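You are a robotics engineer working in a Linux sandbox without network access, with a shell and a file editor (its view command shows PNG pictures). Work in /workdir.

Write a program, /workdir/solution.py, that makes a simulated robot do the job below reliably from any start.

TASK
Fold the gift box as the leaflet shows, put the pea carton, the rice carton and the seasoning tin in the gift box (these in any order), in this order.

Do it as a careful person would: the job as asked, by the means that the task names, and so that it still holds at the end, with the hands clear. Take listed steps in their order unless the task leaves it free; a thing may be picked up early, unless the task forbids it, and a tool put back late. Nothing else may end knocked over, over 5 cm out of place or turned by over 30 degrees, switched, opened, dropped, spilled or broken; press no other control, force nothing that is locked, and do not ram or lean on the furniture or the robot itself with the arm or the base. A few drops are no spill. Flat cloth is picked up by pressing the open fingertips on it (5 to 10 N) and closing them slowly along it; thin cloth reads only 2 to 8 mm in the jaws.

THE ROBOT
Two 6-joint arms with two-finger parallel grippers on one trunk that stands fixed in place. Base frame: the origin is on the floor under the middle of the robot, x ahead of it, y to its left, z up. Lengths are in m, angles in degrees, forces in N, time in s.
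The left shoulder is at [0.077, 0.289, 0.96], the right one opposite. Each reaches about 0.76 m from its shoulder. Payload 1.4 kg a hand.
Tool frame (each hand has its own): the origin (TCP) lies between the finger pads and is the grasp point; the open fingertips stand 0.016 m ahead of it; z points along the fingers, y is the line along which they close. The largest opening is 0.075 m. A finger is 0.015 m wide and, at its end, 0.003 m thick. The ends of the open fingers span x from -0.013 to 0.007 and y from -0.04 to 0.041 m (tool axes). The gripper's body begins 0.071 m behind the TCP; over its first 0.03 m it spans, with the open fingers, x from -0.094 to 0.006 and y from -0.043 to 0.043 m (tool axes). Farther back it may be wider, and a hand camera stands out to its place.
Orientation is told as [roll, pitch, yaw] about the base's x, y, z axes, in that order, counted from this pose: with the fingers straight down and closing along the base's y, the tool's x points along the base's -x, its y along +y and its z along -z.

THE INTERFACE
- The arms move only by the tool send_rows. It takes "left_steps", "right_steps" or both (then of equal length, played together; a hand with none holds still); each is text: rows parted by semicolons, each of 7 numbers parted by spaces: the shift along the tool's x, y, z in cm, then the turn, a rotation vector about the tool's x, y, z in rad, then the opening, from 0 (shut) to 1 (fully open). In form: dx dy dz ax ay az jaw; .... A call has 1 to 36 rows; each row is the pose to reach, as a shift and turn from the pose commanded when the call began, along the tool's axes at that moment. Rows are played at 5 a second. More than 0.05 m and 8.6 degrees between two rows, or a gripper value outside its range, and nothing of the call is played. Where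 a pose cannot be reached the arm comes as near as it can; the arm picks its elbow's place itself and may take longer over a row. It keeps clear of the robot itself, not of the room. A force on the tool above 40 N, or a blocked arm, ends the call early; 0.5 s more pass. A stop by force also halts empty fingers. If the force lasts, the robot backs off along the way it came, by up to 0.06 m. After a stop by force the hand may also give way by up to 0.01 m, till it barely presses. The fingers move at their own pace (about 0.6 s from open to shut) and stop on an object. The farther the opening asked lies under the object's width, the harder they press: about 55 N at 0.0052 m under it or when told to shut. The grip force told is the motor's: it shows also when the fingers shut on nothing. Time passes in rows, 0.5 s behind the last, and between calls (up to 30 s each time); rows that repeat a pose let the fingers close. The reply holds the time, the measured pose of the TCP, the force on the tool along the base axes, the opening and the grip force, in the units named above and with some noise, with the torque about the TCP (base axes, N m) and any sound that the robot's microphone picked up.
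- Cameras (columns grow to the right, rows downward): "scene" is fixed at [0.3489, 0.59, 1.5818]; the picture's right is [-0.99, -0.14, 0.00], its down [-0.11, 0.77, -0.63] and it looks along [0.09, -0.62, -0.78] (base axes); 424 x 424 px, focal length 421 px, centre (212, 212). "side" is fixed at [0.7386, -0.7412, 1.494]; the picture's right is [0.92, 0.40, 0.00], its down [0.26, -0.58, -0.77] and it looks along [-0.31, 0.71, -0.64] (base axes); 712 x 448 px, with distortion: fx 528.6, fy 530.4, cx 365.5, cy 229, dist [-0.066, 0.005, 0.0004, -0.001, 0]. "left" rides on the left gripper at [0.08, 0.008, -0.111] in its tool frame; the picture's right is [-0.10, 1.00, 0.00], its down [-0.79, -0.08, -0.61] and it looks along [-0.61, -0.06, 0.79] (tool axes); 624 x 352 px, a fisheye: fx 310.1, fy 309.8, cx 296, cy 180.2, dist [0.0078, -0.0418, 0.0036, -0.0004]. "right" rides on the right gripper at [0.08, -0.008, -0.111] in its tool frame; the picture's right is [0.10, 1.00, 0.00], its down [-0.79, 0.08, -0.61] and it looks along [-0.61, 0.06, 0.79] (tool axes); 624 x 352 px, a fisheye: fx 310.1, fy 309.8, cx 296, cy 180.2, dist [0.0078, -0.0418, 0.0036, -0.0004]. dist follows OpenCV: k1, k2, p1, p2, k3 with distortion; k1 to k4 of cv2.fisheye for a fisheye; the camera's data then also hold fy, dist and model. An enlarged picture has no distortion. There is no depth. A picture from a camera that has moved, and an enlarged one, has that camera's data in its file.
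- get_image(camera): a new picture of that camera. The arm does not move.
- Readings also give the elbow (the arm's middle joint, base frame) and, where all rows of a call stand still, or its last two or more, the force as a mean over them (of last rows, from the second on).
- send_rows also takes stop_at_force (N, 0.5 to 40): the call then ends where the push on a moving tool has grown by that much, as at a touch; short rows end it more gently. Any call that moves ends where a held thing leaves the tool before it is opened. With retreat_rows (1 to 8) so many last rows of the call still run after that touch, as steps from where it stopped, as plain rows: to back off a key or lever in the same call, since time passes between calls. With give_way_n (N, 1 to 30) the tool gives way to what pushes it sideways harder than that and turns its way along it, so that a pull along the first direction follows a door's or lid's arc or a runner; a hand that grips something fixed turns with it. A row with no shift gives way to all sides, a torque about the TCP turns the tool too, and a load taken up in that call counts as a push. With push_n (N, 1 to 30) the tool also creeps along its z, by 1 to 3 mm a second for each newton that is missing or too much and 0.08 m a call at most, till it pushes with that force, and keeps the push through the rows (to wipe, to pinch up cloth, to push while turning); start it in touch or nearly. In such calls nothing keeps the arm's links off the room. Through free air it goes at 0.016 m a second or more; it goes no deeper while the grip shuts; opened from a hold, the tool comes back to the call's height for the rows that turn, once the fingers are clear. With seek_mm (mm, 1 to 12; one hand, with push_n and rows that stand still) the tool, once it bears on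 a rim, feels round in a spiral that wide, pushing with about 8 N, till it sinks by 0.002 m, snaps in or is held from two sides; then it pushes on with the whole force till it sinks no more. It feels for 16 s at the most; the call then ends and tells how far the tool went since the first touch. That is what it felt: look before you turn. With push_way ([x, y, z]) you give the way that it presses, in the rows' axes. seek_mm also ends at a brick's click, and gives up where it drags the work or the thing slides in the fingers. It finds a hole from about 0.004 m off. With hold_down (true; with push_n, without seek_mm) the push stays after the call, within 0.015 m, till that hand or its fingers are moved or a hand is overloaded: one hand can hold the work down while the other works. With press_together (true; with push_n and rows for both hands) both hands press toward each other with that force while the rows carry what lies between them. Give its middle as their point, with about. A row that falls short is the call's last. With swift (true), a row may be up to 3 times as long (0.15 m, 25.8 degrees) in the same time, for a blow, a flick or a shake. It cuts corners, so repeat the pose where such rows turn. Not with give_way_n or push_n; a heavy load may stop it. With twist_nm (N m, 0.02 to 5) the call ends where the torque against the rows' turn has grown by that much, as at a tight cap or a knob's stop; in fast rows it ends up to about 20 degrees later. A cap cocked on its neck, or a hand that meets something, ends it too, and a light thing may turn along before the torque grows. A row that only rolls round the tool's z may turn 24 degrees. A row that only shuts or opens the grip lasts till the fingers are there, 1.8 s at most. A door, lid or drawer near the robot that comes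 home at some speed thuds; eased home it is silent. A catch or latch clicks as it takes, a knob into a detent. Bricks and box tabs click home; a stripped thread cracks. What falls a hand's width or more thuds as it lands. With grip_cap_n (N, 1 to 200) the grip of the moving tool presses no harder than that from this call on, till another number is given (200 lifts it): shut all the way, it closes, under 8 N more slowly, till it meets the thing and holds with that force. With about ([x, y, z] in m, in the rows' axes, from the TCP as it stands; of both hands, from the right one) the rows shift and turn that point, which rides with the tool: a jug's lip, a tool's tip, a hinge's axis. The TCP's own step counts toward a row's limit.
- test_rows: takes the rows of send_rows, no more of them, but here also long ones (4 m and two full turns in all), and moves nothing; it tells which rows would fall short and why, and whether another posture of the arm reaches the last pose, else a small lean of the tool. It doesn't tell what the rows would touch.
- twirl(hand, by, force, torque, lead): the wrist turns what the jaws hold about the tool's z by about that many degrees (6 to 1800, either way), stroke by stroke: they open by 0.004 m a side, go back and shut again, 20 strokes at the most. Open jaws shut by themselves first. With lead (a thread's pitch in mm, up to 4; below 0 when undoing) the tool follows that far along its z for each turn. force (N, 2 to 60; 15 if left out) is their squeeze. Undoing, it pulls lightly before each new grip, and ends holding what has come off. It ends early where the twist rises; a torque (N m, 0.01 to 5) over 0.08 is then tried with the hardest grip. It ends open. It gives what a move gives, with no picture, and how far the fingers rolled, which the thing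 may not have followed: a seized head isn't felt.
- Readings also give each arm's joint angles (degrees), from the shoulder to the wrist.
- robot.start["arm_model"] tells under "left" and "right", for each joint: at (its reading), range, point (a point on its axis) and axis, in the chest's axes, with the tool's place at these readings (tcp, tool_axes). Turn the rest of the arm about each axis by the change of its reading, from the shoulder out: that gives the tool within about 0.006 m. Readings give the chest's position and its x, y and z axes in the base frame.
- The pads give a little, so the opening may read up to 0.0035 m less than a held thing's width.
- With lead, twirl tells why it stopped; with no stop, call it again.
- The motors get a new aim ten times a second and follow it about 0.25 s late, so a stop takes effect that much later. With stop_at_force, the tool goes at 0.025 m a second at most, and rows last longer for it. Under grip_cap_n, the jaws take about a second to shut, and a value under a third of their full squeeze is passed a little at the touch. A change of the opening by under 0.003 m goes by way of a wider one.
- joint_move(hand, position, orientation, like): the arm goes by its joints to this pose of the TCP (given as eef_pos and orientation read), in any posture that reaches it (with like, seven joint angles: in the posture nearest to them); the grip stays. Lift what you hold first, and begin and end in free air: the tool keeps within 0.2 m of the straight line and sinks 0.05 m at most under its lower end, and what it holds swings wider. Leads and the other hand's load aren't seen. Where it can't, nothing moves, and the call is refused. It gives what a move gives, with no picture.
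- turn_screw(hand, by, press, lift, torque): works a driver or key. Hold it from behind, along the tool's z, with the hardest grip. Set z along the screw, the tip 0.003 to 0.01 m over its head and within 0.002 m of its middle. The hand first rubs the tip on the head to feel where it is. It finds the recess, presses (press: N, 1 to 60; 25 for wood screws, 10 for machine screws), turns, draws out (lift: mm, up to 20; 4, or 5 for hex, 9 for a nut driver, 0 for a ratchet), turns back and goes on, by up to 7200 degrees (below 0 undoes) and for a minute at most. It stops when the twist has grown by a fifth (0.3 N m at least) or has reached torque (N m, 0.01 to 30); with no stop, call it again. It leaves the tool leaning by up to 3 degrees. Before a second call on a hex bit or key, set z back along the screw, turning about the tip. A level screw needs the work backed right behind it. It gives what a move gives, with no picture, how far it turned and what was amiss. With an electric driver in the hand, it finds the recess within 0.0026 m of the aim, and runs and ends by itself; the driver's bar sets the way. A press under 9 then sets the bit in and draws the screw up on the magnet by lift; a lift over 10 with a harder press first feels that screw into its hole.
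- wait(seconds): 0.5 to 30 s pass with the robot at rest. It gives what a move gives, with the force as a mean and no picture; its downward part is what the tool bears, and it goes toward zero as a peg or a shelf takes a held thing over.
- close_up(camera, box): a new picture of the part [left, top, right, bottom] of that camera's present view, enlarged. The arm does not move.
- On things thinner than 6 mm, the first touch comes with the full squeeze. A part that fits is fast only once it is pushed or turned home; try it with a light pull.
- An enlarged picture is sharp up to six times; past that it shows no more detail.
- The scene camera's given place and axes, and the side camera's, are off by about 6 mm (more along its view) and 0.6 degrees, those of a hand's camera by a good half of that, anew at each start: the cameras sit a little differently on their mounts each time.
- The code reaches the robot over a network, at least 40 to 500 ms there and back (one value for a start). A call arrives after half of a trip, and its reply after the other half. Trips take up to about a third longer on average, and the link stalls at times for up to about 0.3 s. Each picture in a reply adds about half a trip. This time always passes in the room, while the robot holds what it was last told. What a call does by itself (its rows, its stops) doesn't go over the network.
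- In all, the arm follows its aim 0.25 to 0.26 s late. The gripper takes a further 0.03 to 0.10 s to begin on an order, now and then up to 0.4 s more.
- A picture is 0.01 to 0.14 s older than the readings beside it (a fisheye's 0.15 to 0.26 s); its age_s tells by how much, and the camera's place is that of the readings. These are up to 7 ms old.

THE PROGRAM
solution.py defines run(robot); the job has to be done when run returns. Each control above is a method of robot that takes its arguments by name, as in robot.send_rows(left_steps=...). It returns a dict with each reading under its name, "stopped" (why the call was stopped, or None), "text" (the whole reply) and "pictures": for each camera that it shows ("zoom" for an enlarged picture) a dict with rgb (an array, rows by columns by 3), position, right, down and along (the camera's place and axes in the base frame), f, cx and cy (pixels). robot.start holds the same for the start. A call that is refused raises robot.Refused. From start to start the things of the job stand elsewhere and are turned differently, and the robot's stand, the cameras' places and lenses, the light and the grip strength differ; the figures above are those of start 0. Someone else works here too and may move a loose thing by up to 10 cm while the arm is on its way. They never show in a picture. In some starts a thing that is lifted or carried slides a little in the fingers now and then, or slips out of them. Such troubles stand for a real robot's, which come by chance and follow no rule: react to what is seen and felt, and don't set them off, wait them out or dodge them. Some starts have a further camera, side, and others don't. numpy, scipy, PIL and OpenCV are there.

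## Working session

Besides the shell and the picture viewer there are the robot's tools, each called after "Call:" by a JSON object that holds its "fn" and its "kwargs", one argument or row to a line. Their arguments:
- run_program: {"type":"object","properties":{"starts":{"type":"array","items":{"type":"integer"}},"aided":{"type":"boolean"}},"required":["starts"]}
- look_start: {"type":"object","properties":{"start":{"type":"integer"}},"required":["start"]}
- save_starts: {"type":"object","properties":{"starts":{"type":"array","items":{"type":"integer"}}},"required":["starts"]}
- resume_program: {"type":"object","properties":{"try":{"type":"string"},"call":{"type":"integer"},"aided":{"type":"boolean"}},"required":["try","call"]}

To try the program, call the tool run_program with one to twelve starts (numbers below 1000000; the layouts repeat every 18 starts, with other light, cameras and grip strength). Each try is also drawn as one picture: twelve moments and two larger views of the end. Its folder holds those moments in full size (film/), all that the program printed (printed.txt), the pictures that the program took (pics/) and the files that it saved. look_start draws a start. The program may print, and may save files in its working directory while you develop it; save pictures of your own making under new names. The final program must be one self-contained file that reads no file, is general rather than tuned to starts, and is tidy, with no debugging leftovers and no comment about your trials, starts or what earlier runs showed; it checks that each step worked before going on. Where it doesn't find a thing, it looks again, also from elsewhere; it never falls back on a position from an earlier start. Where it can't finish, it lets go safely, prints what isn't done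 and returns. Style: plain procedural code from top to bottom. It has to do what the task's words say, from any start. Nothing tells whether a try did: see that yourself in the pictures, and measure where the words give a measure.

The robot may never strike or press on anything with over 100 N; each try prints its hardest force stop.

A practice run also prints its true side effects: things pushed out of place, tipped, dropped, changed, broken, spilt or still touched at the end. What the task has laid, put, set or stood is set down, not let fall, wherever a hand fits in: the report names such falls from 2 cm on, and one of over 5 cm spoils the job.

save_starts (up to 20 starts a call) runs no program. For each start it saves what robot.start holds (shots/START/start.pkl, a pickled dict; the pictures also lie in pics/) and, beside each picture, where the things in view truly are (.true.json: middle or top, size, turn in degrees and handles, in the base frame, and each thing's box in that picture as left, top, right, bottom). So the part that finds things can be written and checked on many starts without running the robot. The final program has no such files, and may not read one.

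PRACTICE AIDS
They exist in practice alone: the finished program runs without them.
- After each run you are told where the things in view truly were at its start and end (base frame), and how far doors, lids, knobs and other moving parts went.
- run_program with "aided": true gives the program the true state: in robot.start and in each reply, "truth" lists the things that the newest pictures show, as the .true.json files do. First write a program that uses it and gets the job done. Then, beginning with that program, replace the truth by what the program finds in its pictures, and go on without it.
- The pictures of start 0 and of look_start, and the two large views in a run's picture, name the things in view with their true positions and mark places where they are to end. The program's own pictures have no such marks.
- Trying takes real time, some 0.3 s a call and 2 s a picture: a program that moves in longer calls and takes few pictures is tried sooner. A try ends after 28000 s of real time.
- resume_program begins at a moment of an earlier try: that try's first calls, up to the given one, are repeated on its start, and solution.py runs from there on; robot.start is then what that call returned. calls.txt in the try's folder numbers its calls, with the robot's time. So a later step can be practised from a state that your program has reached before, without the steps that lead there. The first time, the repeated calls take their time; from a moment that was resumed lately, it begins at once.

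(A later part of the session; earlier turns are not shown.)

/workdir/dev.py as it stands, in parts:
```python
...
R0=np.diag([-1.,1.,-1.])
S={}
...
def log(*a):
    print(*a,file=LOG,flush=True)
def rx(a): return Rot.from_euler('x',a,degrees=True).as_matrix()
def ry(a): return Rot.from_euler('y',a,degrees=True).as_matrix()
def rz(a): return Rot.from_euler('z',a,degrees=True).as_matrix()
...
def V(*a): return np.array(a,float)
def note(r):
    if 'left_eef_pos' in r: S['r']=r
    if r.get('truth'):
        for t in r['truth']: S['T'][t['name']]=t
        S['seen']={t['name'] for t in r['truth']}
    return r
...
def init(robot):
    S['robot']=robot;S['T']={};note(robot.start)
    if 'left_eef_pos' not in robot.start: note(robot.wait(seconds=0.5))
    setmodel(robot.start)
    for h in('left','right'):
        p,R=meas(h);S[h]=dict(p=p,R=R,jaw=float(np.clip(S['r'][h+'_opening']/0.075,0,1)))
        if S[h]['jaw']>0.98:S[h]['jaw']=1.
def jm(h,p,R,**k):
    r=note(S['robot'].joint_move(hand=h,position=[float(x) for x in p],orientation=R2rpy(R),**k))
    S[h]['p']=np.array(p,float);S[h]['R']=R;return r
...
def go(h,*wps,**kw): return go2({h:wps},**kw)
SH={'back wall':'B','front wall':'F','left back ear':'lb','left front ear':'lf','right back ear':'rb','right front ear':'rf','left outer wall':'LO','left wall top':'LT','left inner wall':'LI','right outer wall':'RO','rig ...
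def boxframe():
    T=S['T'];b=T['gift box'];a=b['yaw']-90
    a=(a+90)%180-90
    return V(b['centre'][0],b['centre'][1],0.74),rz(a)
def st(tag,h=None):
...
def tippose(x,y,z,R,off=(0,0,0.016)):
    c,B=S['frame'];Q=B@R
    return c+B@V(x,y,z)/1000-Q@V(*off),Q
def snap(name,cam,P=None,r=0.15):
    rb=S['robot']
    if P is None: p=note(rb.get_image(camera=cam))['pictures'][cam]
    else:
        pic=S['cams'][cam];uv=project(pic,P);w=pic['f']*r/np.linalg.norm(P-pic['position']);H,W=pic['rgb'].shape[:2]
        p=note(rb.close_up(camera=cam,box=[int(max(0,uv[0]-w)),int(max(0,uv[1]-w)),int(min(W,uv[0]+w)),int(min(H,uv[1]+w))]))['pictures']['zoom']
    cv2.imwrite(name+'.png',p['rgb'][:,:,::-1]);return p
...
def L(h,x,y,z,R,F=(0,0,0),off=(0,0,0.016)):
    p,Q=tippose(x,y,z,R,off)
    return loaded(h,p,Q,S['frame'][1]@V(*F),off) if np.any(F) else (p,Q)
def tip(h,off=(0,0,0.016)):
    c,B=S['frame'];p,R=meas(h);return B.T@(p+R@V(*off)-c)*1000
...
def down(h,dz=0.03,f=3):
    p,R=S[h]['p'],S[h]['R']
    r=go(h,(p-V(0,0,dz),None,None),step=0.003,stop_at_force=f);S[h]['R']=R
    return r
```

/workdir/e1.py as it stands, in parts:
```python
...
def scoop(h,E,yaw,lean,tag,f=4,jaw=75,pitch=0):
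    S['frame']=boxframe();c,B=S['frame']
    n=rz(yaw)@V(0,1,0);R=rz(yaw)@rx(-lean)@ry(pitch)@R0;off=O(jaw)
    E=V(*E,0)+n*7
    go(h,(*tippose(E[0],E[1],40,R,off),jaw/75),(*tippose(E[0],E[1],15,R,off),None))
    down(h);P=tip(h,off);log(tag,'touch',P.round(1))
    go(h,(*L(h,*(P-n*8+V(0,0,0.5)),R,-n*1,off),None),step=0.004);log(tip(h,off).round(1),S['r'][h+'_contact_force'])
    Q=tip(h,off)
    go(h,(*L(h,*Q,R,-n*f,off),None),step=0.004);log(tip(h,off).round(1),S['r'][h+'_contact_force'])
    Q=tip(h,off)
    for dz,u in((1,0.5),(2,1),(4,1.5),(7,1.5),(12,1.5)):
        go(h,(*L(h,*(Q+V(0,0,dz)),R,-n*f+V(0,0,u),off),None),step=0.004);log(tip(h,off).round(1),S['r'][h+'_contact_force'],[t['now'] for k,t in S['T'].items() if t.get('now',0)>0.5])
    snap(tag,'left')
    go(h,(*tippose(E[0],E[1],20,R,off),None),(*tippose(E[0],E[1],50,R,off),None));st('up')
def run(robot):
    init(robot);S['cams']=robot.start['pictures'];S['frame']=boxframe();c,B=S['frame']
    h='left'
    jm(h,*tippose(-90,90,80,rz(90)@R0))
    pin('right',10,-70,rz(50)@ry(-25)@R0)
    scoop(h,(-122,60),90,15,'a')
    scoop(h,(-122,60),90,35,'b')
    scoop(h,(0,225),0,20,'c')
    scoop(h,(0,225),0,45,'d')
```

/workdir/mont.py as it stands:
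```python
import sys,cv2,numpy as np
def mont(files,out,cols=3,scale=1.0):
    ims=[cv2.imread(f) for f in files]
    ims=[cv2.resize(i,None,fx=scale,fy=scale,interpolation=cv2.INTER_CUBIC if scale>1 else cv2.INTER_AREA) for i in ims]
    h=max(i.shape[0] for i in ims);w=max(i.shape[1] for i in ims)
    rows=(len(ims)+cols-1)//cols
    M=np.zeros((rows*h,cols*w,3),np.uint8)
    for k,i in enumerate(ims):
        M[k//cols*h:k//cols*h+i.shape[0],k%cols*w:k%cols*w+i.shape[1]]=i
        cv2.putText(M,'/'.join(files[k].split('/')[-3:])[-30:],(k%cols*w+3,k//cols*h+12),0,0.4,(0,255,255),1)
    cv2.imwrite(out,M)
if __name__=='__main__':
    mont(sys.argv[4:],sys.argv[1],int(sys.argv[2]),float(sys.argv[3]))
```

```bash
cd /workdir; D=$(ls -d runs/* | tail -1); cat $D/log.txt| sed 's/, /,/g' | cut -c1-170; python3 mont.py v/a.png 2 0.8 $D/{a,b,c,d}.png
```

```text
pin     box [410,142,741] y-94 t0  | r tip [8.1,-71.4,4.3] lag [-40.2,-47.7,-55.7] F [-1,1,14] o0.0
a touch [-126.9   59.8    4.7]
[-114.4   59.8    7.4] [-0.2,0.1,0.4]
[-78.2  57.7  18.3] [-0.5,0.3,1.3]
[-39.1  55.2  32.6] [-1.2,0.1,0.3] []
[-39.1  55.2  33.4] [0.8,-1.4,-0.8] []
[-38.8  55.2  34.7] [0.2,-0.2,-0.4] []
[-38.8  55.   38. ] [0.7,-1.1,-1.4] []
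[-38.6  55.5  42.7] [0.1,-0.2,-1.5] []
up      box [415,142,741] y-95 t0 
   !! ['stopped in row 4 (left hand): the force on the tool passed its limit at 40 N (the readings are from after the ']
b touch [-129.2   60.4    8.7]
[-128.4   61.3    8.2] [-8.4,3.9,12.9]
[-94.8  59.7  26.9] [-0.6,0.1,1.8]
[-60.8  58.5  48.9] [-0.3,0.3,-1.0] []
[-58.9  57.8  51.6] [0.3,1.3,-1.7] []
[-57.1  57.4  55.8] [0.0,0.5,-0.5] []
[-57.2  57.6  58.8] [0.6,1.1,-0.6] []
[-57.8  58.4  63.2] [1.0,-0.2,-1.6] []
up      box [415,142,741] y-95 t0 
c touch [  1.  233.5   1.9]
[  0.3 221.1   1.2] [1.4,0.3,0.9]
[ -4.3 200.7   1.7] [1.0,0.2,-0.1]
[-11.4 179.5   2.8] [0.3,0.3,-1.2] []
[-11.2 179.8   3.5] [1.4,0.6,0.2] []
[-11.8 178.1   6.2] [1.0,0.3,-1.3] []
[-11.5 178.3   9.1] [-0.3,0.1,-0.3] []
[-12.1 178.   13.7] [-1.2,-0.2,-0.3] []
up      box [409,98,741] y-94 t0 
d touch [ -1.7 229.3   2.9]
[ -2.9 219.6   3.3] [0.7,0.5,0.2]
[ -6.5 202.2   6.7] [1.5,0.5,-0.5]
[-11.5 184.4  12.7] [1.4,0.0,-0.1] []
[-11.2 184.4  14.5] [1.3,0.6,-0.9] []
[-12.1 182.6  18.8] [0.4,0.6,-0.4] []
[-12.8 182.5  20.3] [-0.5,0.7,-0.6] []
[-11.9 182.8  25.6] [-0.1,0.5,-1.1] []
up      box [408,82,742] y-94 t0 
```

```bash
cd /workdir; python3 - <<'E'
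import re
s=open('e1.py').read()
s=s[:s.index("    scoop(h,(-122,60),90,15,'a')")]+"""    scoop(h,(0,225),0,5,'a',f=5)
    scoop(h,(0,225),0,20,'b',f=5)
    scoop(h,(0,225),0,45,'c',f=5)
    scoop(h,(-90,171),0,30,'d',f=5)
    st('pin','right')
"""
s=s.replace("-n*1,off)","-n*0.3,off)").replace("V(0,0,0.5)","V(0,0,0.0)")
open('e1.py','w').write(s)
E
cat dev.py e1.py > solution.py
```

```text
(no output)
```

Call:
{"fn": "run_program", "kwargs": {
  "starts": [14],
  "aided": true
}}

```text
start 14: the program ran to its end; ended at 64 s after 49 calls; force stops 0; side effects: none; picture: runs/012_start14/film.png
truly, at the start (base frame, m): gift box middle [0.41, 0.142, 0.741], turned -94.0 degrees; pea carton middle [0.53, -0.313, 0.772], turned -153.0 degrees; gift box inside top [0.414, 0.142, 0.743], turned -94.0 degrees; rice carton middle [0.492, -0.238, 0.772], turned -153.0 degrees; seasoning tin middle [0.615, -0.223, 0.772], turned 117.0 degrees; gift box front wall middle [0.314, 0.149, 0.741], turned to 0.0 degrees (shut 90.0, open 0.0); gift box right front ear middle [0.306, 0.008, 0.741], turned to 0.0 degrees (shut 90.0, open 0.0); gift box right outer wall middle [0.401, 0.003, 0.741], turned to 0.0 degrees (shut 90.0, open 0.0); gift box right wall top middle [0.399, -0.027, 0.741], turned to 0.0 degrees (shut 90.0, open 0.0); gift box right inner wall middle [0.397, -0.056, 0.741], turned to 0.0 degrees (shut 90.0, open 0.0); gift box back wall middle [0.505, 0.136, 0.741], turned to 0.0 degrees (shut 90.0, open 0.0); gift box right back ear middle [0.495, -0.004, 0.741], turned to 0.0 degrees (shut 90.0, open 0.0); gift box left front ear middle [0.325, 0.289, 0.741], turned to 0.0 degrees (shut 90.0, open 0.0); gift box left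 outer wall middle [0.419, 0.282, 0.741], turned to 0.0 degrees (shut 90.0, open 0.0); gift box left wall top middle [0.421, 0.312, 0.741], turned to 0.0 degrees (shut 90.0, open 0.0); gift box left back ear middle [0.513, 0.277, 0.741], turned to 0.0 degrees (shut 90.0, open 0.0)
truly, at the end (base frame, m): gift box middle [0.405, 0.068, 0.741], turned -87.0 degrees; pea carton middle [0.53, -0.313, 0.772], turned -153.0 degrees; gift box inside top [0.409, 0.068, 0.743], turned -87.0 degrees; rice carton middle [0.492, -0.238, 0.772], turned -153.0 degrees; seasoning tin middle [0.615, -0.223, 0.772], turned 117.0 degrees; gift box left front ear middle [0.304, 0.204, 0.742], turned to 0.0 degrees (shut 90.0, open 0.0); gift box back wall middle [0.501, 0.073, 0.742], turned to 0.0 degrees (shut 90.0, open 0.0); gift box front wall middle [0.309, 0.064, 0.742], turned to 0.0 degrees (shut 90.0, open 0.0); gift box left wall top middle [0.397, 0.238, 0.742], turned to 0.9 degrees (shut 90.0, open 0.0); gift box left outer wall middle [0.398, 0.208, 0.741], turned to 0.0 degrees (shut 90.0, open 0.0); gift box left inner wall middle [0.395, 0.267, 0.743], turned to 1.1 degrees (shut 90.0, open 0.0); gift box right outer wall middle [0.412, -0.072, 0.742], turned to 0.0 degrees (shut 90.0, open 0.0); gift box right back ear middle [0.506, -0.068, 0.742], turned to 0.0 degrees (shut 90.0, open 0.0); gift box right wall top middle [0.413, -0.102, 0.742], turned to -0.0 degrees (shut 90.0, open 0.0); gift box right front ear middle [0.318, -0.077, 0.742], turned to 0.0 degrees (shut 90.0, open 0.0); gift box left back ear middle [0.492, 0.213, 0.742], turned to 0.0 degrees (shut 90.0, open 0.0)
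truly, parts that move: gift box front wall turns from 90 (shut) to 0 (open) degrees: 0 at the start, 0 to 0 on the way, 0 at the end; gift box right front ear turns from 90 (shut) to 0 (open) degrees: 0 at the start, 0 to 0 on the way, 0 at the end; gift box right outer wall turns from 90 (shut) to 0 (open) degrees: 0 at the start, 0 to 0.1 on the way, 0 at the end; gift box right wall top turns from 90 (shut) to 0 (open) degrees: 0 at the start, 0 to 0 on the way, -0 at the end; gift box right inner wall turns from 90 (shut) to 0 (open) degrees: 0 at the start, 0 to 0 on the way, -0 at the end; gift box back wall turns from 90 (shut) to 0 (open) degrees: 0 at the start, 0 to 0 on the way, 0 at the end; gift box right back ear turns from 90 (shut) to 0 (open) degrees: 0 at the start, 0 to 0 on the way, 0 at the end; gift box left front ear turns from 90 (shut) to 0 (open) degrees: 0 at the start, 0 to 0 on the way, 0 at the end
```

```bash
cd /workdir; D=$(ls -d runs/* | tail -1); cat $D/log.txt| sed 's/, /,/g' | cut -c1-170; python3 mont.py v/a.png 2 0.8 $D/{a,b,c,d}.png
```

```text
pin     box [410,143,741] y-94 t0  | r tip [7.5,-70.5,3.9] lag [-40.6,-48.4,-55.3] F [-2,-3,16] o0.0
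a touch [  2.5 232.1  -1.3]
[  3.  226.9  -1. ] [2.1,0.7,0.6]
[  0.9 210.6  -0.9] [-0.3,1.2,0.1]
[ -0.8 205.7  -0.8] [2.2,3.4,-0.2] []
[-1.800e+00  2.047e+02  1.000e-01] [1.7,2.6,-0.6] []
[ -2.4 203.5   2. ] [0.7,2.7,-0.6] [1.3]
[ -3.  202.1   4.7] [1.2,3.2,-1.2] [2.1,0.6]
[ -3.9 201.3   9.1] [0.5,2.5,0.3] [3.6,1.6,1.3]
up      box [407,122,741] y-93 t0 LT=1 LI=1
b touch [1.000e-01 2.332e+02 9.000e-01]
[  0.4 228.5   0.9] [1.6,2.4,1.7]
[ -1.9 218.3   1.6] [0.1,1.8,0.4]
[ -4.6 209.    2.1] [2.1,3.2,-1.1] [1.1,0.8,0.8]
[ -5.3 207.    2.9] [1.0,2.3,0.4] [1.6,0.8,0.8]
[ -6.6 205.1   6.4] [0.1,1.6,-1.6] [3.1,1.2,0.9]
[ -7.3 203.6   9.6] [0.8,1.6,0.7] [4.2,1.8,1.4]
[ -9.1 201.4  13.3] [-0.7,0.8,-1.8] [5.4,2.7,2.2]
up      box [405,102,742] y-91 t0 LT=1 LI=1
c touch [ -1.  231.2   3.3]
[ -1.2 226.9   3.2] [0.9,1.5,1.1]
[ -3.8 213.5   8.6] [-0.8,1.3,0.7]
[ -6.2 203.7  12.9] [1.0,2.9,-0.4] [3.0,2.0,1.7]
[ -7.3 202.3  14.5] [1.0,2.3,0.6] [3.7,2.1,1.8]
[ -8.1 199.7  18.8] [-1.4,0.5,-0.4] [4.8,2.9,2.5]
[-10.6 193.4  23.2] [1.0,-0.2,-0.5] [0.9,1.1]
[-11.4 191.5  29.4] [-0.5,-0.9,0.3] [0.9,1.1]
up      box [404,76,741] y-89 t0 LT=1 LI=1
d touch [-89.2 178.6   2.4]
[-89.4 170.8   2.9] [0.3,0.5,-0.2]
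[-91.8 152.    8.2] [-0.1,-0.4,0.6]
[-93.8 133.3  14.9] [0.8,0.9,-1.2] [0.9,1.1]
[-93.9 132.6  15.3] [0.8,-0.1,-1.1] [0.9,1.1]
[-93.1 131.9  19.1] [1.2,-0.8,-1.4] [0.9,1.1]
[-93.2 131.7  21.2] [0.7,0.4,0.7] [0.9,1.1]
[-95.3 132.   25.7] [-0.1,-0.1,-0.8] [0.9,1.1]
up      box [405,68,741] y-87 t0 LT=1 LI=1
pin     box [405,68,741] y-87 t0 LT=1 LI=1 | r tip [11.9,-9.0,7.4] lag [-47.9,-41.0,-58.8] F [1,0,-1] o0.0
```

```bash
cd /workdir; cat > e1.py <<'E'
def I(o): return (0,-o/2000,0.016)
def O(o): return (0,o/2000,0.016)
def angs(): return {v:S['T']['gift box '+k]['now'] for k,v in SH.items() if abs(S['T'].get('gift box '+k,{}).get('now',0))>0.4}
def trial(h,E,yaw,a0,N,cap,tag):
    S['frame']=boxframe();c,B=S['frame']
    n=rz(yaw)@V(0,1,0)
    RR=lambda a: rz(yaw)@rx(a)@R0
    E=V(*E,0)+n*5
    go(h,(*tippose(E[0],E[1],40,RR(a0),O(75)),1),(*tippose(E[0],E[1],15,RR(a0),O(75)),1))
    down(h)
    P=tip(h,O(75))
    go(h,(*L(h,*P,RR(a0),(0,0,-N),O(75)),1))
    go(h,(None,None,68/75));
    go(h,(None,None,0),(None,None,0),(None,None,0),grip_cap_n=cap)
    o=S['r'][h+'_opening']*1000;P=tip(h,I(o));log(tag,o,P.round(1),S['r'][h+'_finger_force'])
    for a in(-1,1,3,5,8,12,16,20,25,30):
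        go(h,(*L(h,*P,RR(a),(0,0,-N),I(o)),0));r=S['r']
        log(a,r[h+'_opening'],r[h+'_finger_force'],tip(h,I(r[h+'_opening']*1000)).round(1),tip(h,O(r[h+'_opening']*1000)).round(1),r[h+'_contact_force'][2],angs())
        if r[h+'_opening']<0.045:break
    snap(tag,'left')
    go(h,(*L(h,*P,RR(a),(0,0,-N),I(o)),o/75),grip_cap_n=200)
    go(h,(*tippose(E[0],E[1],50,RR(a0),O(75)),1));st('up')
def run(robot):
    init(robot);S['cams']=robot.start['pictures'];S['frame']=boxframe();c,B=S['frame']
    h='left'
    jm(h,*tippose(-90,40,50,rz(90)@R0))
    trial(h,(-122,40),90,-3,15,3,'a')
    trial(h,(-122,40),90,-3,20,7,'b')
    trial(h,(-90,171),0,-3,15,3,'c')
E
cat dev.py e1.py > solution.py
```

```text
(no output)
```

Call:
{"fn": "run_program", "kwargs": {
  "starts": [14],
  "aided": true
}}

```text
start 14: the program ran to its end; ended at 59 s after 40 calls; force stops 1, the hardest at 40 N; side effects: none; picture: runs/013_start14/film.png
truly, at the start (base frame, m): gift box middle [0.41, 0.142, 0.741], turned -94.0 degrees; pea carton middle [0.53, -0.313, 0.772], turned -153.0 degrees; gift box inside top [0.414, 0.142, 0.743], turned -94.0 degrees; rice carton middle [0.492, -0.238, 0.772], turned -153.0 degrees; seasoning tin middle [0.615, -0.223, 0.772], turned 117.0 degrees; gift box front wall middle [0.314, 0.149, 0.741], turned to 0.0 degrees (shut 90.0, open 0.0); gift box right front ear middle [0.306, 0.008, 0.741], turned to 0.0 degrees (shut 90.0, open 0.0); gift box right outer wall middle [0.401, 0.003, 0.741], turned to 0.0 degrees (shut 90.0, open 0.0); gift box right wall top middle [0.399, -0.027, 0.741], turned to 0.0 degrees (shut 90.0, open 0.0); gift box right inner wall middle [0.397, -0.056, 0.741], turned to 0.0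 degrees (shut 90.0, open 0.0); gift box back wall middle [0.505, 0.136, 0.741], turned to 0.0 degrees (shut 90.0, open 0.0); gift box right back ear middle [0.495, -0.004, 0.741], turned to 0.0 degrees (shut 90.0, open 0.0); gift box left front ear middle [0.325, 0.289, 0.741], turned to 0.0 degrees (shut 90.0, open 0.0); gift box left outer wall middle [0.419, 0.282, 0.741], turned to 0.0 degrees (shut 90.0, open 0.0); gift box left wall top middle [0.421, 0.312, 0.741], turned to 0.0 degrees (shut 90.0, open 0.0); gift box left back ear middle [0.513, 0.277, 0.741], turned to 0.0 degrees (shut 90.0, open 0.0)
truly, at the end (base frame, m): gift box middle [0.404, 0.152, 0.741], turned -95.0 degrees; pea carton middle [0.53, -0.313, 0.772], turned -153.0 degrees; gift box inside top [0.408, 0.152, 0.743], turned -95.0 degrees; rice carton middle [0.492, -0.238, 0.772], turned -153.0 degrees; seasoning tin middle [0.615, -0.223, 0.772], turned 117.0 degrees; gift box left front ear middle [0.321, 0.3, 0.743], turned to 2.0 degrees (shut 90.0, open 0.0); gift box left outer wall middle [0.415, 0.292, 0.742], turned to 0.1 degrees (shut 90.0, open 0.0); gift box left wall top middle [0.418, 0.322, 0.742], turned to -0.0 degrees (shut 90.0, open 0.0); gift box left inner wall middle [0.42, 0.351, 0.742], turned to -0.0 degrees (shut 90.0, open 0.0); gift box front wall middle [0.309, 0.16, 0.742], turned to 0.0 degrees (shut 90.0, open 0.0); gift box left back ear middle [0.509, 0.285, 0.742], turned to 0.0 degrees (shut 90.0, open 0.0); gift box back wall middle [0.5, 0.145, 0.742], turned to 0.0 degrees (shut 90.0, open 0.0); gift box right front ear middle [0.299, 0.02, 0.742], turned to 0.2 degrees (shut 90.0, open 0.0); gift box right outer wall middle [0.393, 0.013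, 0.742], turned to 0.0 degrees (shut 90.0, open 0.0); gift box right wall top middle [0.391, -0.017, 0.742], turned to -0.0 degrees (shut 90.0, open 0.0); gift box right back ear middle [0.487, 0.005, 0.742], turned to 0.2 degrees (shut 90.0, open 0.0)
truly, parts that move: gift box front wall turns from 90 (shut) to 0 (open) degrees: 0 at the start, 0 to 10.1 on the way, 0 at the end; gift box right front ear turns from 90 (shut) to 0 (open) degrees: 0 at the start, 0 to 0.2 on the way, 0.2 at the end; gift box right outer wall turns from 90 (shut) to 0 (open) degrees: 0 at the start, 0 to 0.4 on the way, 0 at the end; gift box right wall top turns from 90 (shut) to 0 (open) degrees: 0 at the start, 0 to 0 on the way, -0 at the end; gift box right inner wall turns from 90 (shut) to 0 (open) degrees: 0 at the start, 0 to 0 on the way, -0 at the end; gift box back wall turns from 90 (shut) to 0 (open) degrees: 0 at the start, 0 to 0 on the way, 0 at the end; gift box right back ear turns from 90 (shut) to 0 (open) degrees: 0 at the start, 0 to 0.2 on the way, 0.2 at the end; gift box left front ear turns from 90 (shut) to 0 (open) degrees: 0 at the start, 0 to 13.4 on the way, 2 at the end
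```

```bash
cd /workdir; D=$(ls -d runs/* | tail -1); cat $D/log.txt| sed 's/, /,/g' | cut -c1-170; python3 mont.py v/a.png 3 0.8 $D/{a,b,c}.png
```

```text
   !! ['stopped in row 1 (left hand): the force on the tool passed its limit at 40 N (the readings are from after the ']
a 52.5 [-65.9  40.4   6.9] 0.0
-1 0.0499 2.5 [-69.4  43.4   4.1] [-119.3   43.4    3.4] 13.5 {'F': 0.5}
1 0.038 0.5 [-71.6  43.3   3.6] [-109.6   43.1    4. ] 12.2 {}
up      box [413,143,741] y-94 t0 
b 69.6 [-52.7  42.1   4.6] 10.4
-1 0.0696 9.7 [-55.4  42.8   3.1] [-125.    43.2    1.9] 18.2 {'F': 2.7}
1 0.0693 9.1 [-55.5  42.6   3.1] [-124.8   43.     3.9] 17.1 {'F': 5.0}
3 0.0693 8.9 [-55.3  43.1   3. ] [-124.6   43.4    6.2] 18.5 {'F': 7.7}
5 0.0693 7.9 [-54.8  43.2   2.6] [-123.9   43.5    7.9] 18.5 {'F': 10.1}
8 0.0542 0.0 [-56.7  43.9   2.7] [-110.5   43.6    9.2] 16.3 {}
12 0.0264 0.4 [-61.   43.9   2.5] [-87.1  43.6   6.5] 15.3 {}
up      box [405,146,741] y-94 t0 
c 68.7 [-89.6 104.7   1.8] 4.1
-1 0.0687 3.6 [-89.6 106.    1.1] [-89.9 174.7   0.5] 19.3 {'lf': 3.6}
1 0.0684 3.4 [-89.9 105.7   0.8] [-90.2 174.    2.4] 16.0 {'lf': 5.7}
3 0.0684 3.3 [-89.8 105.2   1.1] [-90.2 173.5   4.6] 16.4 {'lf': 7.5}
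5 0.0684 3.5 [-90.1 104.9   0.8] [-90.5 173.    6.7] 16.2 {'lf': 9.8}
8 0.0684 1.6 [-90.4 104.2   0.6] [-91.  171.9  10.3] 17.5 {'lf': 13.4}
12 0.0577 0.0 [-89.9 109.8   0.6] [-90.7 166.3  12.5] 8.7 {'lf': 2.0}
16 0.0386 0.0 [-8.990e+01  1.141e+02 -1.000e-01] [-90.4 151.3  10.1] 11.4 {'lf': 2.0}
up      box [404,152,741] y-95 t0 lf=2
```

```bash
cd /workdir; python3 - <<'E'
s=open('e1.py').read()
s=s.replace("go(h,(*L(h,*P,RR(a0),(0,0,-N),O(75)),1))","go(h,*[(*L(h,*P,RR(a0),(0,0,-f),O(75)),1) for f in(2,4,6,8)]);go(h,(None,None,68/75));P=tip(h,I(68));go(h,*[(*L(h,*P,RR(a0),(0,0,-f),I(68)),None) for f in np.linspace(8,N,8)])")
s=s.replace("    go(h,(None,None,68/75));\n","")
s=s.replace("(-1,1,3,5,8,12,16,20,25,30)","(0,3,6,9,12,15,18,21,24,27,30)").replace("<0.045","<0.052")
s=s[:s.index("    trial(h,(-122,40),90,-3,15,3,'a')")]+"""    trial(h,(-122,40),90,-3,26,13,'a')
    trial(h,(-90,171),0,-3,22,9,'b')
    trial(h,(0,225),0,-3,22,9,'c')
"""
open('e1.py','w').write(s)
E
cat dev.py e1.py > solution.py
```

```text
(no output)
```

Call:
{"fn": "run_program", "kwargs": {
  "starts": [14],
  "aided": true
}}

```text
start 14: the program ran to its end; ended at 81 s after 55 calls; force stops 0; side effects: none; picture: runs/014_start14/film.png
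truly, at the start (base frame, m): gift box middle [0.41, 0.142, 0.741], turned -94.0 degrees; pea carton middle [0.53, -0.313, 0.772], turned -153.0 degrees; gift box inside top [0.414, 0.142, 0.743], turned -94.0 degrees; rice carton middle [0.492, -0.238, 0.772], turned -153.0 degrees; seasoning tin middle [0.615, -0.223, 0.772], turned 117.0 degrees; gift box front wall middle [0.314, 0.149, 0.741], turned to 0.0 degrees (shut 90.0, open 0.0); gift box right front ear middle [0.306, 0.008, 0.741], turned to 0.0 degrees (shut 90.0, open 0.0); gift box right outer wall middle [0.401, 0.003, 0.741], turned to 0.0 degrees (shut 90.0, open 0.0); gift box right wall top middle [0.399, -0.027, 0.741], turned to 0.0 degrees (shut 90.0, open 0.0); gift box right inner wall middle [0.397, -0.056, 0.741], turned to 0.0 degrees (shut 90.0, open 0.0); gift box back wall middle [0.505, 0.136, 0.741], turned to 0.0 degrees (shut 90.0, open 0.0); gift box right back ear middle [0.495, -0.004, 0.741], turned to 0.0 degrees (shut 90.0, open 0.0); gift box left front ear middle [0.325, 0.289, 0.741], turned to 0.0 degrees (shut 90.0, open 0.0); gift box left outer wall middle [0.419, 0.282, 0.741], turned to 0.0 degrees (shut 90.0, open 0.0); gift box left wall top middle [0.421, 0.312, 0.741], turned to 0.0 degrees (shut 90.0, open 0.0); gift box left back ear middle [0.513, 0.277, 0.741], turned to 0.0 degrees (shut 90.0, open 0.0)
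truly, at the end (base frame, m): gift box middle [0.407, 0.143, 0.742], turned -93.0 degrees; pea carton middle [0.53, -0.313, 0.772], turned -153.0 degrees; gift box inside top [0.411, 0.143, 0.743], turned -93.0 degrees; rice carton middle [0.492, -0.238, 0.772], turned -153.0 degrees; seasoning tin middle [0.615, -0.223, 0.772], turned 117.0 degrees; gift box left inner wall middle [0.419, 0.341, 0.746], turned to 6.7 degrees (shut 90.0, open 0.0); gift box left wall top middle [0.417, 0.312, 0.742], turned to 2.7 degrees (shut 90.0, open 0.0); gift box left outer wall middle [0.415, 0.283, 0.742], turned to -0.0 degrees (shut 90.0, open 0.0); gift box left front ear middle [0.321, 0.288, 0.748], turned to 12.2 degrees (shut 90.0, open 0.0); gift box left back ear middle [0.51, 0.278, 0.742], turned to 0.0 degrees (shut 90.0, open 0.0); gift box back wall middle [0.503, 0.137, 0.742], turned to 0.0 degrees (shut 90.0, open 0.0); gift box front wall middle [0.312, 0.148, 0.742], turned to 0.0 degrees (shut 90.0, open 0.0); leaflet middle [0.706, 0.181, 0.873], turned -105.0 degrees; gift box right outer wall middle [0.399, 0.003, 0.742], turned to 0.1 degrees (shut 90.0, open 0.0); gift box right back ear middle [0.493, -0.003, 0.742], turned to 0.0 degrees (shut 90.0, open 0.0); gift box right front ear middle [0.305, 0.008, 0.742], turned to 0.2 degrees (shut 90.0, open 0.0)
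truly, parts that move: gift box front wall turns from 90 (shut) to 0 (open) degrees: 0 at the start, 0 to 13.4 on the way, 0 at the end; gift box right front ear turns from 90 (shut) to 0 (open) degrees: 0 at the start, 0 to 0.2 on the way, 0.2 at the end; gift box right outer wall turns from 90 (shut) to 0 (open) degrees: 0 at the start, 0 to 0.2 on the way, 0.1 at the end; gift box right wall top turns from 90 (shut) to 0 (open) degrees: 0 at the start, 0 to 0 on the way, -0 at the end; gift box right inner wall turns from 90 (shut) to 0 (open) degrees: 0 at the start, 0 to 0 on the way, -0 at the end; gift box back wall turns from 90 (shut) to 0 (open) degrees: 0 at the start, 0 to 0 on the way, 0 at the end; gift box right back ear turns from 90 (shut) to 0 (open) degrees: 0 at the start, 0 to 0 on the way, 0 at the end; gift box left front ear turns from 90 (shut) to 0 (open) degrees: 0 at the start, 0 to 34.2 on the way, 12.2 at the end
```

```bash
cd /workdir; D=$(ls -d runs/* | tail -1); cat $D/log.txt| sed 's/, /,/g; s/  */ /g' | cut -c1-170; python3 mont.py v/a.png 3 0.8 $D/{a,b,c}.png
```

```text
a 68.1 [-60.1 43.2 1.4] 13.3
0 0.0681 12.2 [-60.7 44.3 -0.6] [-128.8 44.3 -1. ] 22.6 {'F': 2.4}
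3 0.0679 11.8 [-60.2 44.4 -0.4] [-128. 44.3 2.4] 23.0 {'F': 6.3}
6 0.0676 10.9 [-58.7 44.2 0.6] [-126. 44.1 6.3] 23.1 {'F': 10.0}
9 0.0676 9.6 [-57.5 44.4 0.9] [-124.5 44.2 9.8] 24.2 {'F': 13.4}
12 0.0519 0.0 [-58.8 44.5 0.1] [-110. 44.3 9. ] 22.5 {}
up box [408,144,741] y-94 t0 
b 67.9 [-89.1 105.2 0.4] 7.4
0 0.0676 7.0 [-89.2 104.6 0.3] [-89.1 172.2 -0.9] 23.0 {'lf': 2.5}
3 0.0676 7.7 [-8.94e+01 1.04e+02 1.00e-01] [-89.4 171.6 2.1] 22.6 {'lf': 5.5}
6 0.0676 6.1 [-8.950e+01 1.032e+02 1.000e-01] [-89.7 170.6 5.4] 20.7 {'lf': 8.6}
9 0.0673 6.4 [-89.7 102.5 -0.2] [-90. 169.2 8.7] 23.2 {'lf': 12.2}
12 0.0673 4.4 [-90.2 101.9 -0.6] [-90.7 168.1 11.7] 21.1 {'lf': 15.4}
15 0.067 9.4 [-90.3 101.5 -0.6] [-90.8 166.7 14.9] 21.4 {'lf': 18.7}
18 0.0667 8.6 [-90.4 101.2 -1. ] [-91.2 165.3 17.6] 20.6 {'lf': 21.8}
21 0.0667 7.6 [-91. 100.1 -1.2] [-91.7 163.1 20.6] 21.9 {'lf': 25.1}
24 0.0664 6.3 [-91.5 100. -1.7] [-92.5 161.6 23. ] 19.4 {'lf': 28.3}
27 0.0661 5.8 [-91.7 98.8 -2.2] [-92.6 159. 25.1] 18.6 {'lf': 31.1}
30 0.065 5.0 [-92.5 99.7 -2.8] [-93.5 157.3 27.3] 18.9 {'lf': 34.2}
up box [408,143,741] y-94 t0 lf=12
c 67.6 [ 0.9 160. -0.9] 7.2
0 0.0676 7.1 [ 1. 159. -1.2] [ 1. 226.6 -2.6] 24.4 {'lf': 12.2,'LT': 1.8,'LI': 1.0}
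3 0.0676 6.2 [ 1. 158.6 -1.5] [ 0.9 226.1 0.7] 23.3 {'lf': 12.2,'LT': 3.7,'LI': 3.1}
6 0.0673 4.9 [ 0.8 158. -1.6] [ 0.5 225.1 4.1] 23.7 {'lf': 12.2,'LT': 5.6,'LI': 5.2}
9 0.067 8.7 [ 0.6 157.7 -1.4] [1.000e-01 2.241e+02 7.900e+00] 21.1 {'lf': 12.2,'LT': 7.7,'LI': 7.6}
12 0.0667 7.7 [ 0.4 156.9 -1.7] [-1.000e-01 2.225e+02 1.040e+01] 21.1 {'lf': 12.2,'LT': 9.4,'LI': 9.1}
15 0.0664 6.1 [ 0.3 156.5 -2. ] [ -0.4 221.1 13.5] 22.1 {'lf': 12.2,'LT': 11.5,'LI': 11.1}
18 0.0661 4.2 [ 1.000e-01 1.554e+02 -2.200e+00] [ -0.7 218.9 16. ] 21.1 {'lf': 12.2,'LT': 13.3,'LI': 12.7}
21 0.0655 7.5 [ -0.2 155. -2.4] [ -1. 216.9 19. ] 22.6 {'lf': 12.2,'LT': 15.0,'LI': 15.3}
24 0.0653 5.8 [ -0.4 154.8 -2.9] [ -1.5 215.4 21.2] 22.4 {'lf': 12.2,'LT': 15.3,'LI': 18.7}
27 0.0641 6.4 [ -0.8 154.9 -3.4] [ -1.9 212.9 23.6] 21.5 {'lf': 12.2,'LT': 16.5,'LI': 21.7}
30 0.0629 5.3 [ -1.5 155.4 -3.8] [ -2.6 211. 25.7] 22.7 {'lf': 12.2,'LT': 16.6,'LI': 25.2}
up box [407,143,742] y-93 t0 lf=12 LT=3 LI=7
```

```bash
cd /workdir; python3 - <<'E'
s=open('e1.py').read()
s=s.replace("E=V(*E,0)+n*5","E=V(*E,0)+n*2").replace("go(h,(None,None,68/75));P=tip(h,I(68))","P=tip(h,I(75))").replace("I(68))","I(75))")
s=s.replace("tip(h,I(r[h+'_opening']*1000)).round(1),tip(h,O(r[h+'_opening']*1000)).round(1),r[h+'_contact_force'][2]","tip(h,I(r[h+'_opening']*1000)).round().astype(int),tip(h,O(r[h+'_opening']*1000)).round().astype(int),r[h+'_contact_force'],r[h+'_wrist_torque']")
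s=s[:s.index("    trial(h,(-122,40),90,-3,26,13,'a')")]+"""    trial(h,(-122,40),90,-3,32,18,'a')
    trial(h,(-122,40),90,-3,32,25,'b')
    trial(h,(122,60),-90,-3,32,18,'c')
"""
open('e1.py','w').write(s)
E
cat dev.py e1.py > solution.py
```

```text
(no output)
```

Call:
{"fn": "run_program", "kwargs": {
  "starts": [14],
  "aided": true
}}

```text
start 14: the program ran to its end; ended at 74 s after 42 calls; force stops 0; side effects: none; picture: runs/015_start14/film.png
truly, at the start (base frame, m): gift box middle [0.41, 0.142, 0.741], turned -94.0 degrees; pea carton middle [0.53, -0.313, 0.772], turned -153.0 degrees; gift box inside top [0.414, 0.142, 0.743], turned -94.0 degrees; rice carton middle [0.492, -0.238, 0.772], turned -153.0 degrees; seasoning tin middle [0.615, -0.223, 0.772], turned 117.0 degrees; gift box front wall middle [0.314, 0.149, 0.741], turned to 0.0 degrees (shut 90.0, open 0.0); gift box right front ear middle [0.306, 0.008, 0.741], turned to 0.0 degrees (shut 90.0, open 0.0); gift box right outer wall middle [0.401, 0.003, 0.741], turned to 0.0 degrees (shut 90.0, open 0.0); gift box right wall top middle [0.399, -0.027, 0.741], turned to 0.0 degrees (shut 90.0, open 0.0); gift box right inner wall middle [0.397, -0.056, 0.741], turned to 0.0 degrees (shut 90.0, open 0.0); gift box back wall middle [0.505, 0.136, 0.741], turned to 0.0 degrees (shut 90.0, open 0.0); gift box right back ear middle [0.495, -0.004, 0.741], turned to 0.0 degrees (shut 90.0, open 0.0); gift box left front ear middle [0.325, 0.289, 0.741], turned to 0.0 degrees (shut 90.0, open 0.0); gift box left outer wall middle [0.419, 0.282, 0.741], turned to 0.0 degrees (shut 90.0, open 0.0); gift box left wall top middle [0.421, 0.312, 0.741], turned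 to 0.0 degrees (shut 90.0, open 0.0); gift box left back ear middle [0.513, 0.277, 0.741], turned to 0.0 degrees (shut 90.0, open 0.0)
truly, at the end (base frame, m): gift box middle [0.382, 0.148, 0.741], turned -90.0 degrees; pea carton middle [0.53, -0.313, 0.772], turned -153.0 degrees; gift box inside top [0.386, 0.148, 0.743], turned -90.0 degrees; rice carton middle [0.492, -0.238, 0.772], turned -153.0 degrees; seasoning tin middle [0.615, -0.223, 0.772], turned 117.0 degrees; gift box back wall middle [0.478, 0.148, 0.742], turned to 0.8 degrees (shut 90.0, open 0.0); gift box left back ear middle [0.477, 0.288, 0.742], turned to 0.1 degrees (shut 90.0, open 0.0); gift box left outer wall middle [0.382, 0.288, 0.742], turned to 0.0 degrees (shut 90.0, open 0.0); gift box left wall top middle [0.382, 0.318, 0.742], turned to 0.0 degrees (shut 90.0, open 0.0); gift box left inner wall middle [0.383, 0.347, 0.742], turned to 0.0 degrees (shut 90.0, open 0.0); leaflet middle [0.706, 0.181, 0.873], turned -105.0 degrees; gift box right back ear middle [0.476, 0.007, 0.742], turned to 0.2 degrees (shut 90.0, open 0.0); gift box front wall middle [0.287, 0.148, 0.742], turned to 0.3 degrees (shut 90.0, open 0.0); gift box left front ear middle [0.288, 0.289, 0.742], turned to 0.1 degrees (shut 90.0, open 0.0); gift box right outer wall middle [0.382, 0.008, 0.742], turned to 0.1 degrees (shut 90.0, open 0.0); gift box right wall top middle [0.382, -0.022, 0.742], turned to -0.0 degrees (shut 90.0, open 0.0)
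truly, parts that move: gift box front wall turns from 90 (shut) to 0 (open) degrees: 0 at the start, 0 to 16.1 on the way, 0.3 at the end; gift box right front ear turns from 90 (shut) to 0 (open) degrees: 0 at the start, 0 to 0 on the way, 0 at the end; gift box right outer wall turns from 90 (shut) to 0 (open) degrees: 0 at the start, 0 to 0.4 on the way, 0.1 at the end; gift box right wall top turns from 90 (shut) to 0 (open) degrees: 0 at the start, 0 to 0 on the way, -0 at the end; gift box right inner wall turns from 90 (shut) to 0 (open) degrees: 0 at the start, 0 to 0 on the way, -0 at the end; gift box back wall turns from 90 (shut) to 0 (open) degrees: 0 at the start, 0 to 15.7 on the way, 0.8 at the end; gift box right back ear turns from 90 (shut) to 0 (open) degrees: 0 at the start, 0 to 0.2 on the way, 0.2 at the end; gift box left front ear turns from 90 (shut) to 0 (open) degrees: 0 at the start, 0 to 0.1 on the way, 0.1 at the end
```

```bash
cd /workdir; D=$(ls -d runs/* | tail -1); cat $D/log.txt| sed 's/, /,/g; s/  */ /g' | cut -c1-170; python3 mont.py v/a.png 3 0.8 $D/{a,b,c}.png
```

```text
a 73.7 [-57.5 43.7 -2.5] 14.4
0 0.0737 15.8 [-57 44 -3] [-131 44 -3] [-1.3,-1.2,30.3] [-0.15,-1.19,0.01] {'F': 1.2}
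3 0.0737 14.8 [-57 44 -3] [-130 44 0] [-2.4,-2.0,30.1] [-0.24,-1.28,0.13] {'F': 5.0}
6 0.0734 14.9 [-56 44 -3] [-129 44 3] [-1.5,-0.1,30.1] [-0.18,-1.3,0.06] {'F': 9.1}
9 0.0568 0.1 [-56 44 -3] [-113 44 3] [0.3,-0.8,28.7] [-0.14,-0.83,-0.07] {}
12 0.0441 0.0 [-56 44 -3] [-100 43 3] [0.6,-0.2,26.3] [-0.2,-0.63,-0.02] {}
up box [406,145,741] y-94 t0 
b 67.3 [-64. 42.9 -2.2] 20.4
0 0.0664 20.9 [-65 43 -3] [-131 43 -3] [-1.8,-1.8,31.3] [-0.2,-1.15,0.07] {'F': 1.5}
3 0.0661 25.0 [-64 43 -3] [-130 43 0] [-1.2,-0.9,28.6] [-0.18,-1.09,0.1] {'F': 5.5}
6 0.0661 23.5 [-64 43 -3] [-130 43 3] [-1.4,-0.2,30.0] [-0.29,-1.13,0.05] {'F': 8.6}
9 0.0658 22.2 [-63 43 -3] [-128 43 6] [-2.0,-1.1,30.2] [-0.13,-1.15,0.11] {'F': 12.1}
12 0.0653 20.8 [-62 43 -3] [-126 43 9] [-0.7,-0.8,28.5] [-0.12,-1.07,0.1] {'F': 16.1}
15 0.0273 0.1 [-66 44 -2] [-93 43 3] [1.8,-0.9,26.6] [-0.08,-0.37,-0.07] {}
up box [402,147,741] y-93 t0 
c 63.2 [57.1 58.8 -6. ] 15.5
0 0.0629 14.8 [55 59 -7] [118 60 -8] [1.0,-0.6,30.6] [0.0,1.11,0.13] {'B': 1.3}
3 0.0629 15.1 [54 59 -7] [117 60 -4] [3.3,-1.6,30.7] [0.08,1.16,0.08] {'B': 5.0}
6 0.0626 15.0 [53 58 -8] [116 59 -2] [2.4,-0.6,30.7] [0.01,1.2,0.09] {'B': 8.2}
9 0.0626 14.7 [52 58 -9] [114 59 0] [2.2,-0.3,30.3] [0.01,1.2,0.09] {'B': 12.0}
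12 0.0621 15.3 [ 51 58 -10] [112 59 2] [3.6,-0.6,30.3] [-0.09,1.18,0.09] {'B': 15.7}
15 0.038 0.1 [51 60 -9] [89 61 -2] [-0.7,-1.3,30.6] [-0.02,0.55,0.11] {'B': 1.0}
up box [382,148,741] y-90 t0 B=1
```

```bash
cd /workdir; cat > e1.py <<'E'
def I(o): return (0,-o/2000,0.016)
def O(o): return (0,o/2000,0.016)
def angs(): return {v:S['T']['gift box '+k]['now'] for k,v in SH.items() if abs(S['T'].get('gift box '+k,{}).get('now',0))>0.4}
def trial(h,E,yaw,a0,N,cap,tag,sched,pitch=0,gap=4):
    S['frame']=boxframe();c,B=S['frame']
    n=rz(yaw)@V(0,1,0)
    RR=lambda a: rz(yaw)@rx(a)@ry(pitch)@R0
    E=V(*E,0)+n*gap
    go(h,(*tippose(E[0],E[1],40,RR(a0),O(75)),1),(*tippose(E[0],E[1],15,RR(a0),O(75)),1))
    down(h)
    P=tip(h,O(75))
    go(h,*[(*L(h,*P,RR(a0),(0,0,-f),O(75)),1) for f in(2,4,6,8)]);P=tip(h,I(75));go(h,*[(*L(h,*P,RR(a0),(0,0,-f),I(75)),None) for f in np.linspace(8,N,8)])
    go(h,(None,None,0),(None,None,0),(None,None,0),grip_cap_n=cap)
    o=S['r'][h+'_opening']*1000;P=tip(h,I(o));log(tag,o,P.round(1),S['r'][h+'_finger_force'])
    for A in sched:
        go(h,*[(*L(h,*P,RR(a),(0,0,-N),I(o)),0) for a in A],turn=8.5,step=0.049);r=S['r']
        log(A[-1],r[h+'_opening'],r[h+'_finger_force'],tip(h,I(r[h+'_opening']*1000)).round().astype(int),r[h+'_contact_force'],angs())
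    a=A[-1]
    snap(tag,'left')
    go(h,(*L(h,*P,RR(a),(0,0,-N/3),I(o)),o/75),(*L(h,*P,RR(a),(0,0,0),I(o)),o/75),grip_cap_n=200)
    go(h,(*tippose(E[0],E[1],70,RR(a0),O(75)),1));st('up')
def run(robot):
    init(robot);S['cams']=robot.start['pictures'];S['frame']=boxframe();c,B=S['frame']
    h='left'
    jm(h,*tippose(-90,40,50,rz(90)@R0))
    trial(h,(-122,40),90,-3,24,13,'a',[(4,11,18,25,32)])
    trial(h,(122,60),-90,-3,24,13,'b',[(4,11,18,25,32)],pitch=-8)
E
cat dev.py e1.py > solution.py
```

```text
(no output)
```

Call:
{"fn": "run_program", "kwargs": {
  "starts": [14],
  "aided": true
}}

```text
start 14: the program ran to its end; ended at 43 s after 19 calls; force stops 0; side effects: none; picture: runs/016_start14/film.png
truly, at the start (base frame, m): gift box middle [0.41, 0.142, 0.741], turned -94.0 degrees; pea carton middle [0.53, -0.313, 0.772], turned -153.0 degrees; gift box inside top [0.414, 0.142, 0.743], turned -94.0 degrees; rice carton middle [0.492, -0.238, 0.772], turned -153.0 degrees; seasoning tin middle [0.615, -0.223, 0.772], turned 117.0 degrees; gift box front wall middle [0.314, 0.149, 0.741], turned to 0.0 degrees (shut 90.0, open 0.0); gift box right front ear middle [0.306, 0.008, 0.741], turned to 0.0 degrees (shut 90.0, open 0.0); gift box right outer wall middle [0.401, 0.003, 0.741], turned to 0.0 degrees (shut 90.0, open 0.0); gift box right wall top middle [0.399, -0.027, 0.741], turned to 0.0 degrees (shut 90.0, open 0.0); gift box right inner wall middle [0.397, -0.056, 0.741], turned to 0.0 degrees (shut 90.0, open 0.0); gift box back wall middle [0.505, 0.136, 0.741], turned to 0.0 degrees (shut 90.0, open 0.0); gift box right back ear middle [0.495, -0.004, 0.741], turned to 0.0 degrees (shut 90.0, open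 0.0); gift box left front ear middle [0.325, 0.289, 0.741], turned to 0.0 degrees (shut 90.0, open 0.0); gift box left outer wall middle [0.419, 0.282, 0.741], turned to 0.0 degrees (shut 90.0, open 0.0); gift box left wall top middle [0.421, 0.312, 0.741], turned to 0.0 degrees (shut 90.0, open 0.0); gift box left back ear middle [0.513, 0.277, 0.741], turned to 0.0 degrees (shut 90.0, open 0.0)
truly, at the end (base frame, m): gift box middle [0.402, 0.144, 0.741], turned -93.0 degrees; pea carton middle [0.53, -0.313, 0.772], turned -153.0 degrees; gift box inside top [0.406, 0.143, 0.743], turned -93.0 degrees; rice carton middle [0.492, -0.238, 0.772], turned -153.0 degrees; seasoning tin middle [0.615, -0.223, 0.772], turned 117.0 degrees; gift box back wall middle [0.497, 0.139, 0.747], turned to 11.2 degrees (shut 90.0, open 0.0); gift box left back ear middle [0.503, 0.279, 0.746], turned to 0.0 degrees (shut 90.0, open 0.0); gift box left outer wall middle [0.409, 0.283, 0.742], turned to 0.9 degrees (shut 90.0, open 0.0); gift box left wall top middle [0.41, 0.313, 0.742], turned to -0.0 degrees (shut 90.0, open 0.0); gift box left inner wall middle [0.412, 0.342, 0.743], turned to -0.0 degrees (shut 90.0, open 0.0); leaflet middle [0.706, 0.181, 0.873], turned -105.0 degrees; gift box front wall middle [0.306, 0.148, 0.742], turned to 0.1 degrees (shut 90.0, open 0.0); gift box right back ear middle [0.488, -0.002, 0.746], turned to 0.0 degrees (shut 90.0, open 0.0); gift box left front ear middle [0.315, 0.289, 0.742], turned to 0.1 degrees (shut 90.0, open 0.0); gift box right outer wall middle [0.395, 0.004, 0.742], turned to 0.6 degrees (shut 90.0, open 0.0); gift box right wall top middle [0.393, -0.026, 0.742], turned to -0.0 degrees (shut 90.0, open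 0.0)
truly, parts that move: gift box front wall turns from 90 (shut) to 0 (open) degrees: 0 at the start, 0 to 0.1 on the way, 0.1 at the end; gift box right front ear turns from 90 (shut) to 0 (open) degrees: 0 at the start, 0 to 0.1 on the way, 0.1 at the end; gift box right outer wall turns from 90 (shut) to 0 (open) degrees: 0 at the start, 0 to 0.6 on the way, 0.6 at the end; gift box right wall top turns from 90 (shut) to 0 (open) degrees: 0 at the start, 0 to 0 on the way, -0 at the end; gift box right inner wall turns from 90 (shut) to 0 (open) degrees: 0 at the start, 0 to 0 on the way, -0 at the end; gift box back wall turns from 90 (shut) to 0 (open) degrees: 0 at the start, 0 to 37.6 on the way, 11.2 at the end; gift box right back ear turns from 90 (shut) to 0 (open) degrees: 0 at the start, 0 to 0 on the way, 0 at the end; gift box left front ear turns from 90 (shut) to 0 (open) degrees: 0 at the start, 0 to 0.1 on the way, 0.1 at the end
```

```bash
cd /workdir; D=$(ls -d runs/* | tail -1); cat $D/log.txt| sed 's/, /,/g; s/  */ /g' | cut -c1-170; python3 mont.py v/a.png 3 0.8 $D/{a,b}.png
```

```text
a 71.3 [-57.1 43.3 1.7] 10.4
32 0.0531 0.1 [-51 43 -1] [1.5,1.1,20.0] {}
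up box [407,143,741] y-93 t0 
b 61.5 [61.2 63. -2.9] 8.8
32 0.058 8.4 [54 63 -2] [1.7,-1.9,25.7] {'B': 37.6}
up box [402,144,741] y-93 t0 B=11 LO=1 RO=1
```

```bash
cd /workdir; python3 - <<'E'
s=open('e1.py').read()
s=s[:s.index("    trial(h,(-122,40),90,-3,24,13,'a'")]+"""    k=0
    for rep in range(2):
      for pitch in(-12,-6,0,6):
        for E,yaw in(((-122,40),90),((122,60),-90)):
            k+=1
            sched=[(3,9,15,21)] if rep==0 else [(-1,1,3,5,7,9,11,13,15,17,19,21)]
            trial(h,E,yaw,-3,24,13,'t%d p%d y%d'%(k,pitch,yaw),sched,pitch=pitch)
            if max(list(angs().values())+[0])>1.5:
                S['frame']=boxframe();R=rz(yaw)@R0;x=E[0]*0.93
                go(h,(*tippose(x,E[1],40,R),0),(*tippose(x,E[1],10,R),0));go(h,(*tippose(x,E[1],-2,R),0),step=0.003);go(h,(*tippose(x,E[1],40,R),0));log('flat',angs())
"""
s=s.replace("    snap(tag,'left')\n","    note(S['robot'].get_image(camera='left')) if tag[:3] in('t1 ','t2 ') else 0\n").replace(";st('up')",";log('   up',angs())")
open('e1.py','w').write(s)
E
cat dev.py e1.py > solution.py
```

```text
(no output)
```

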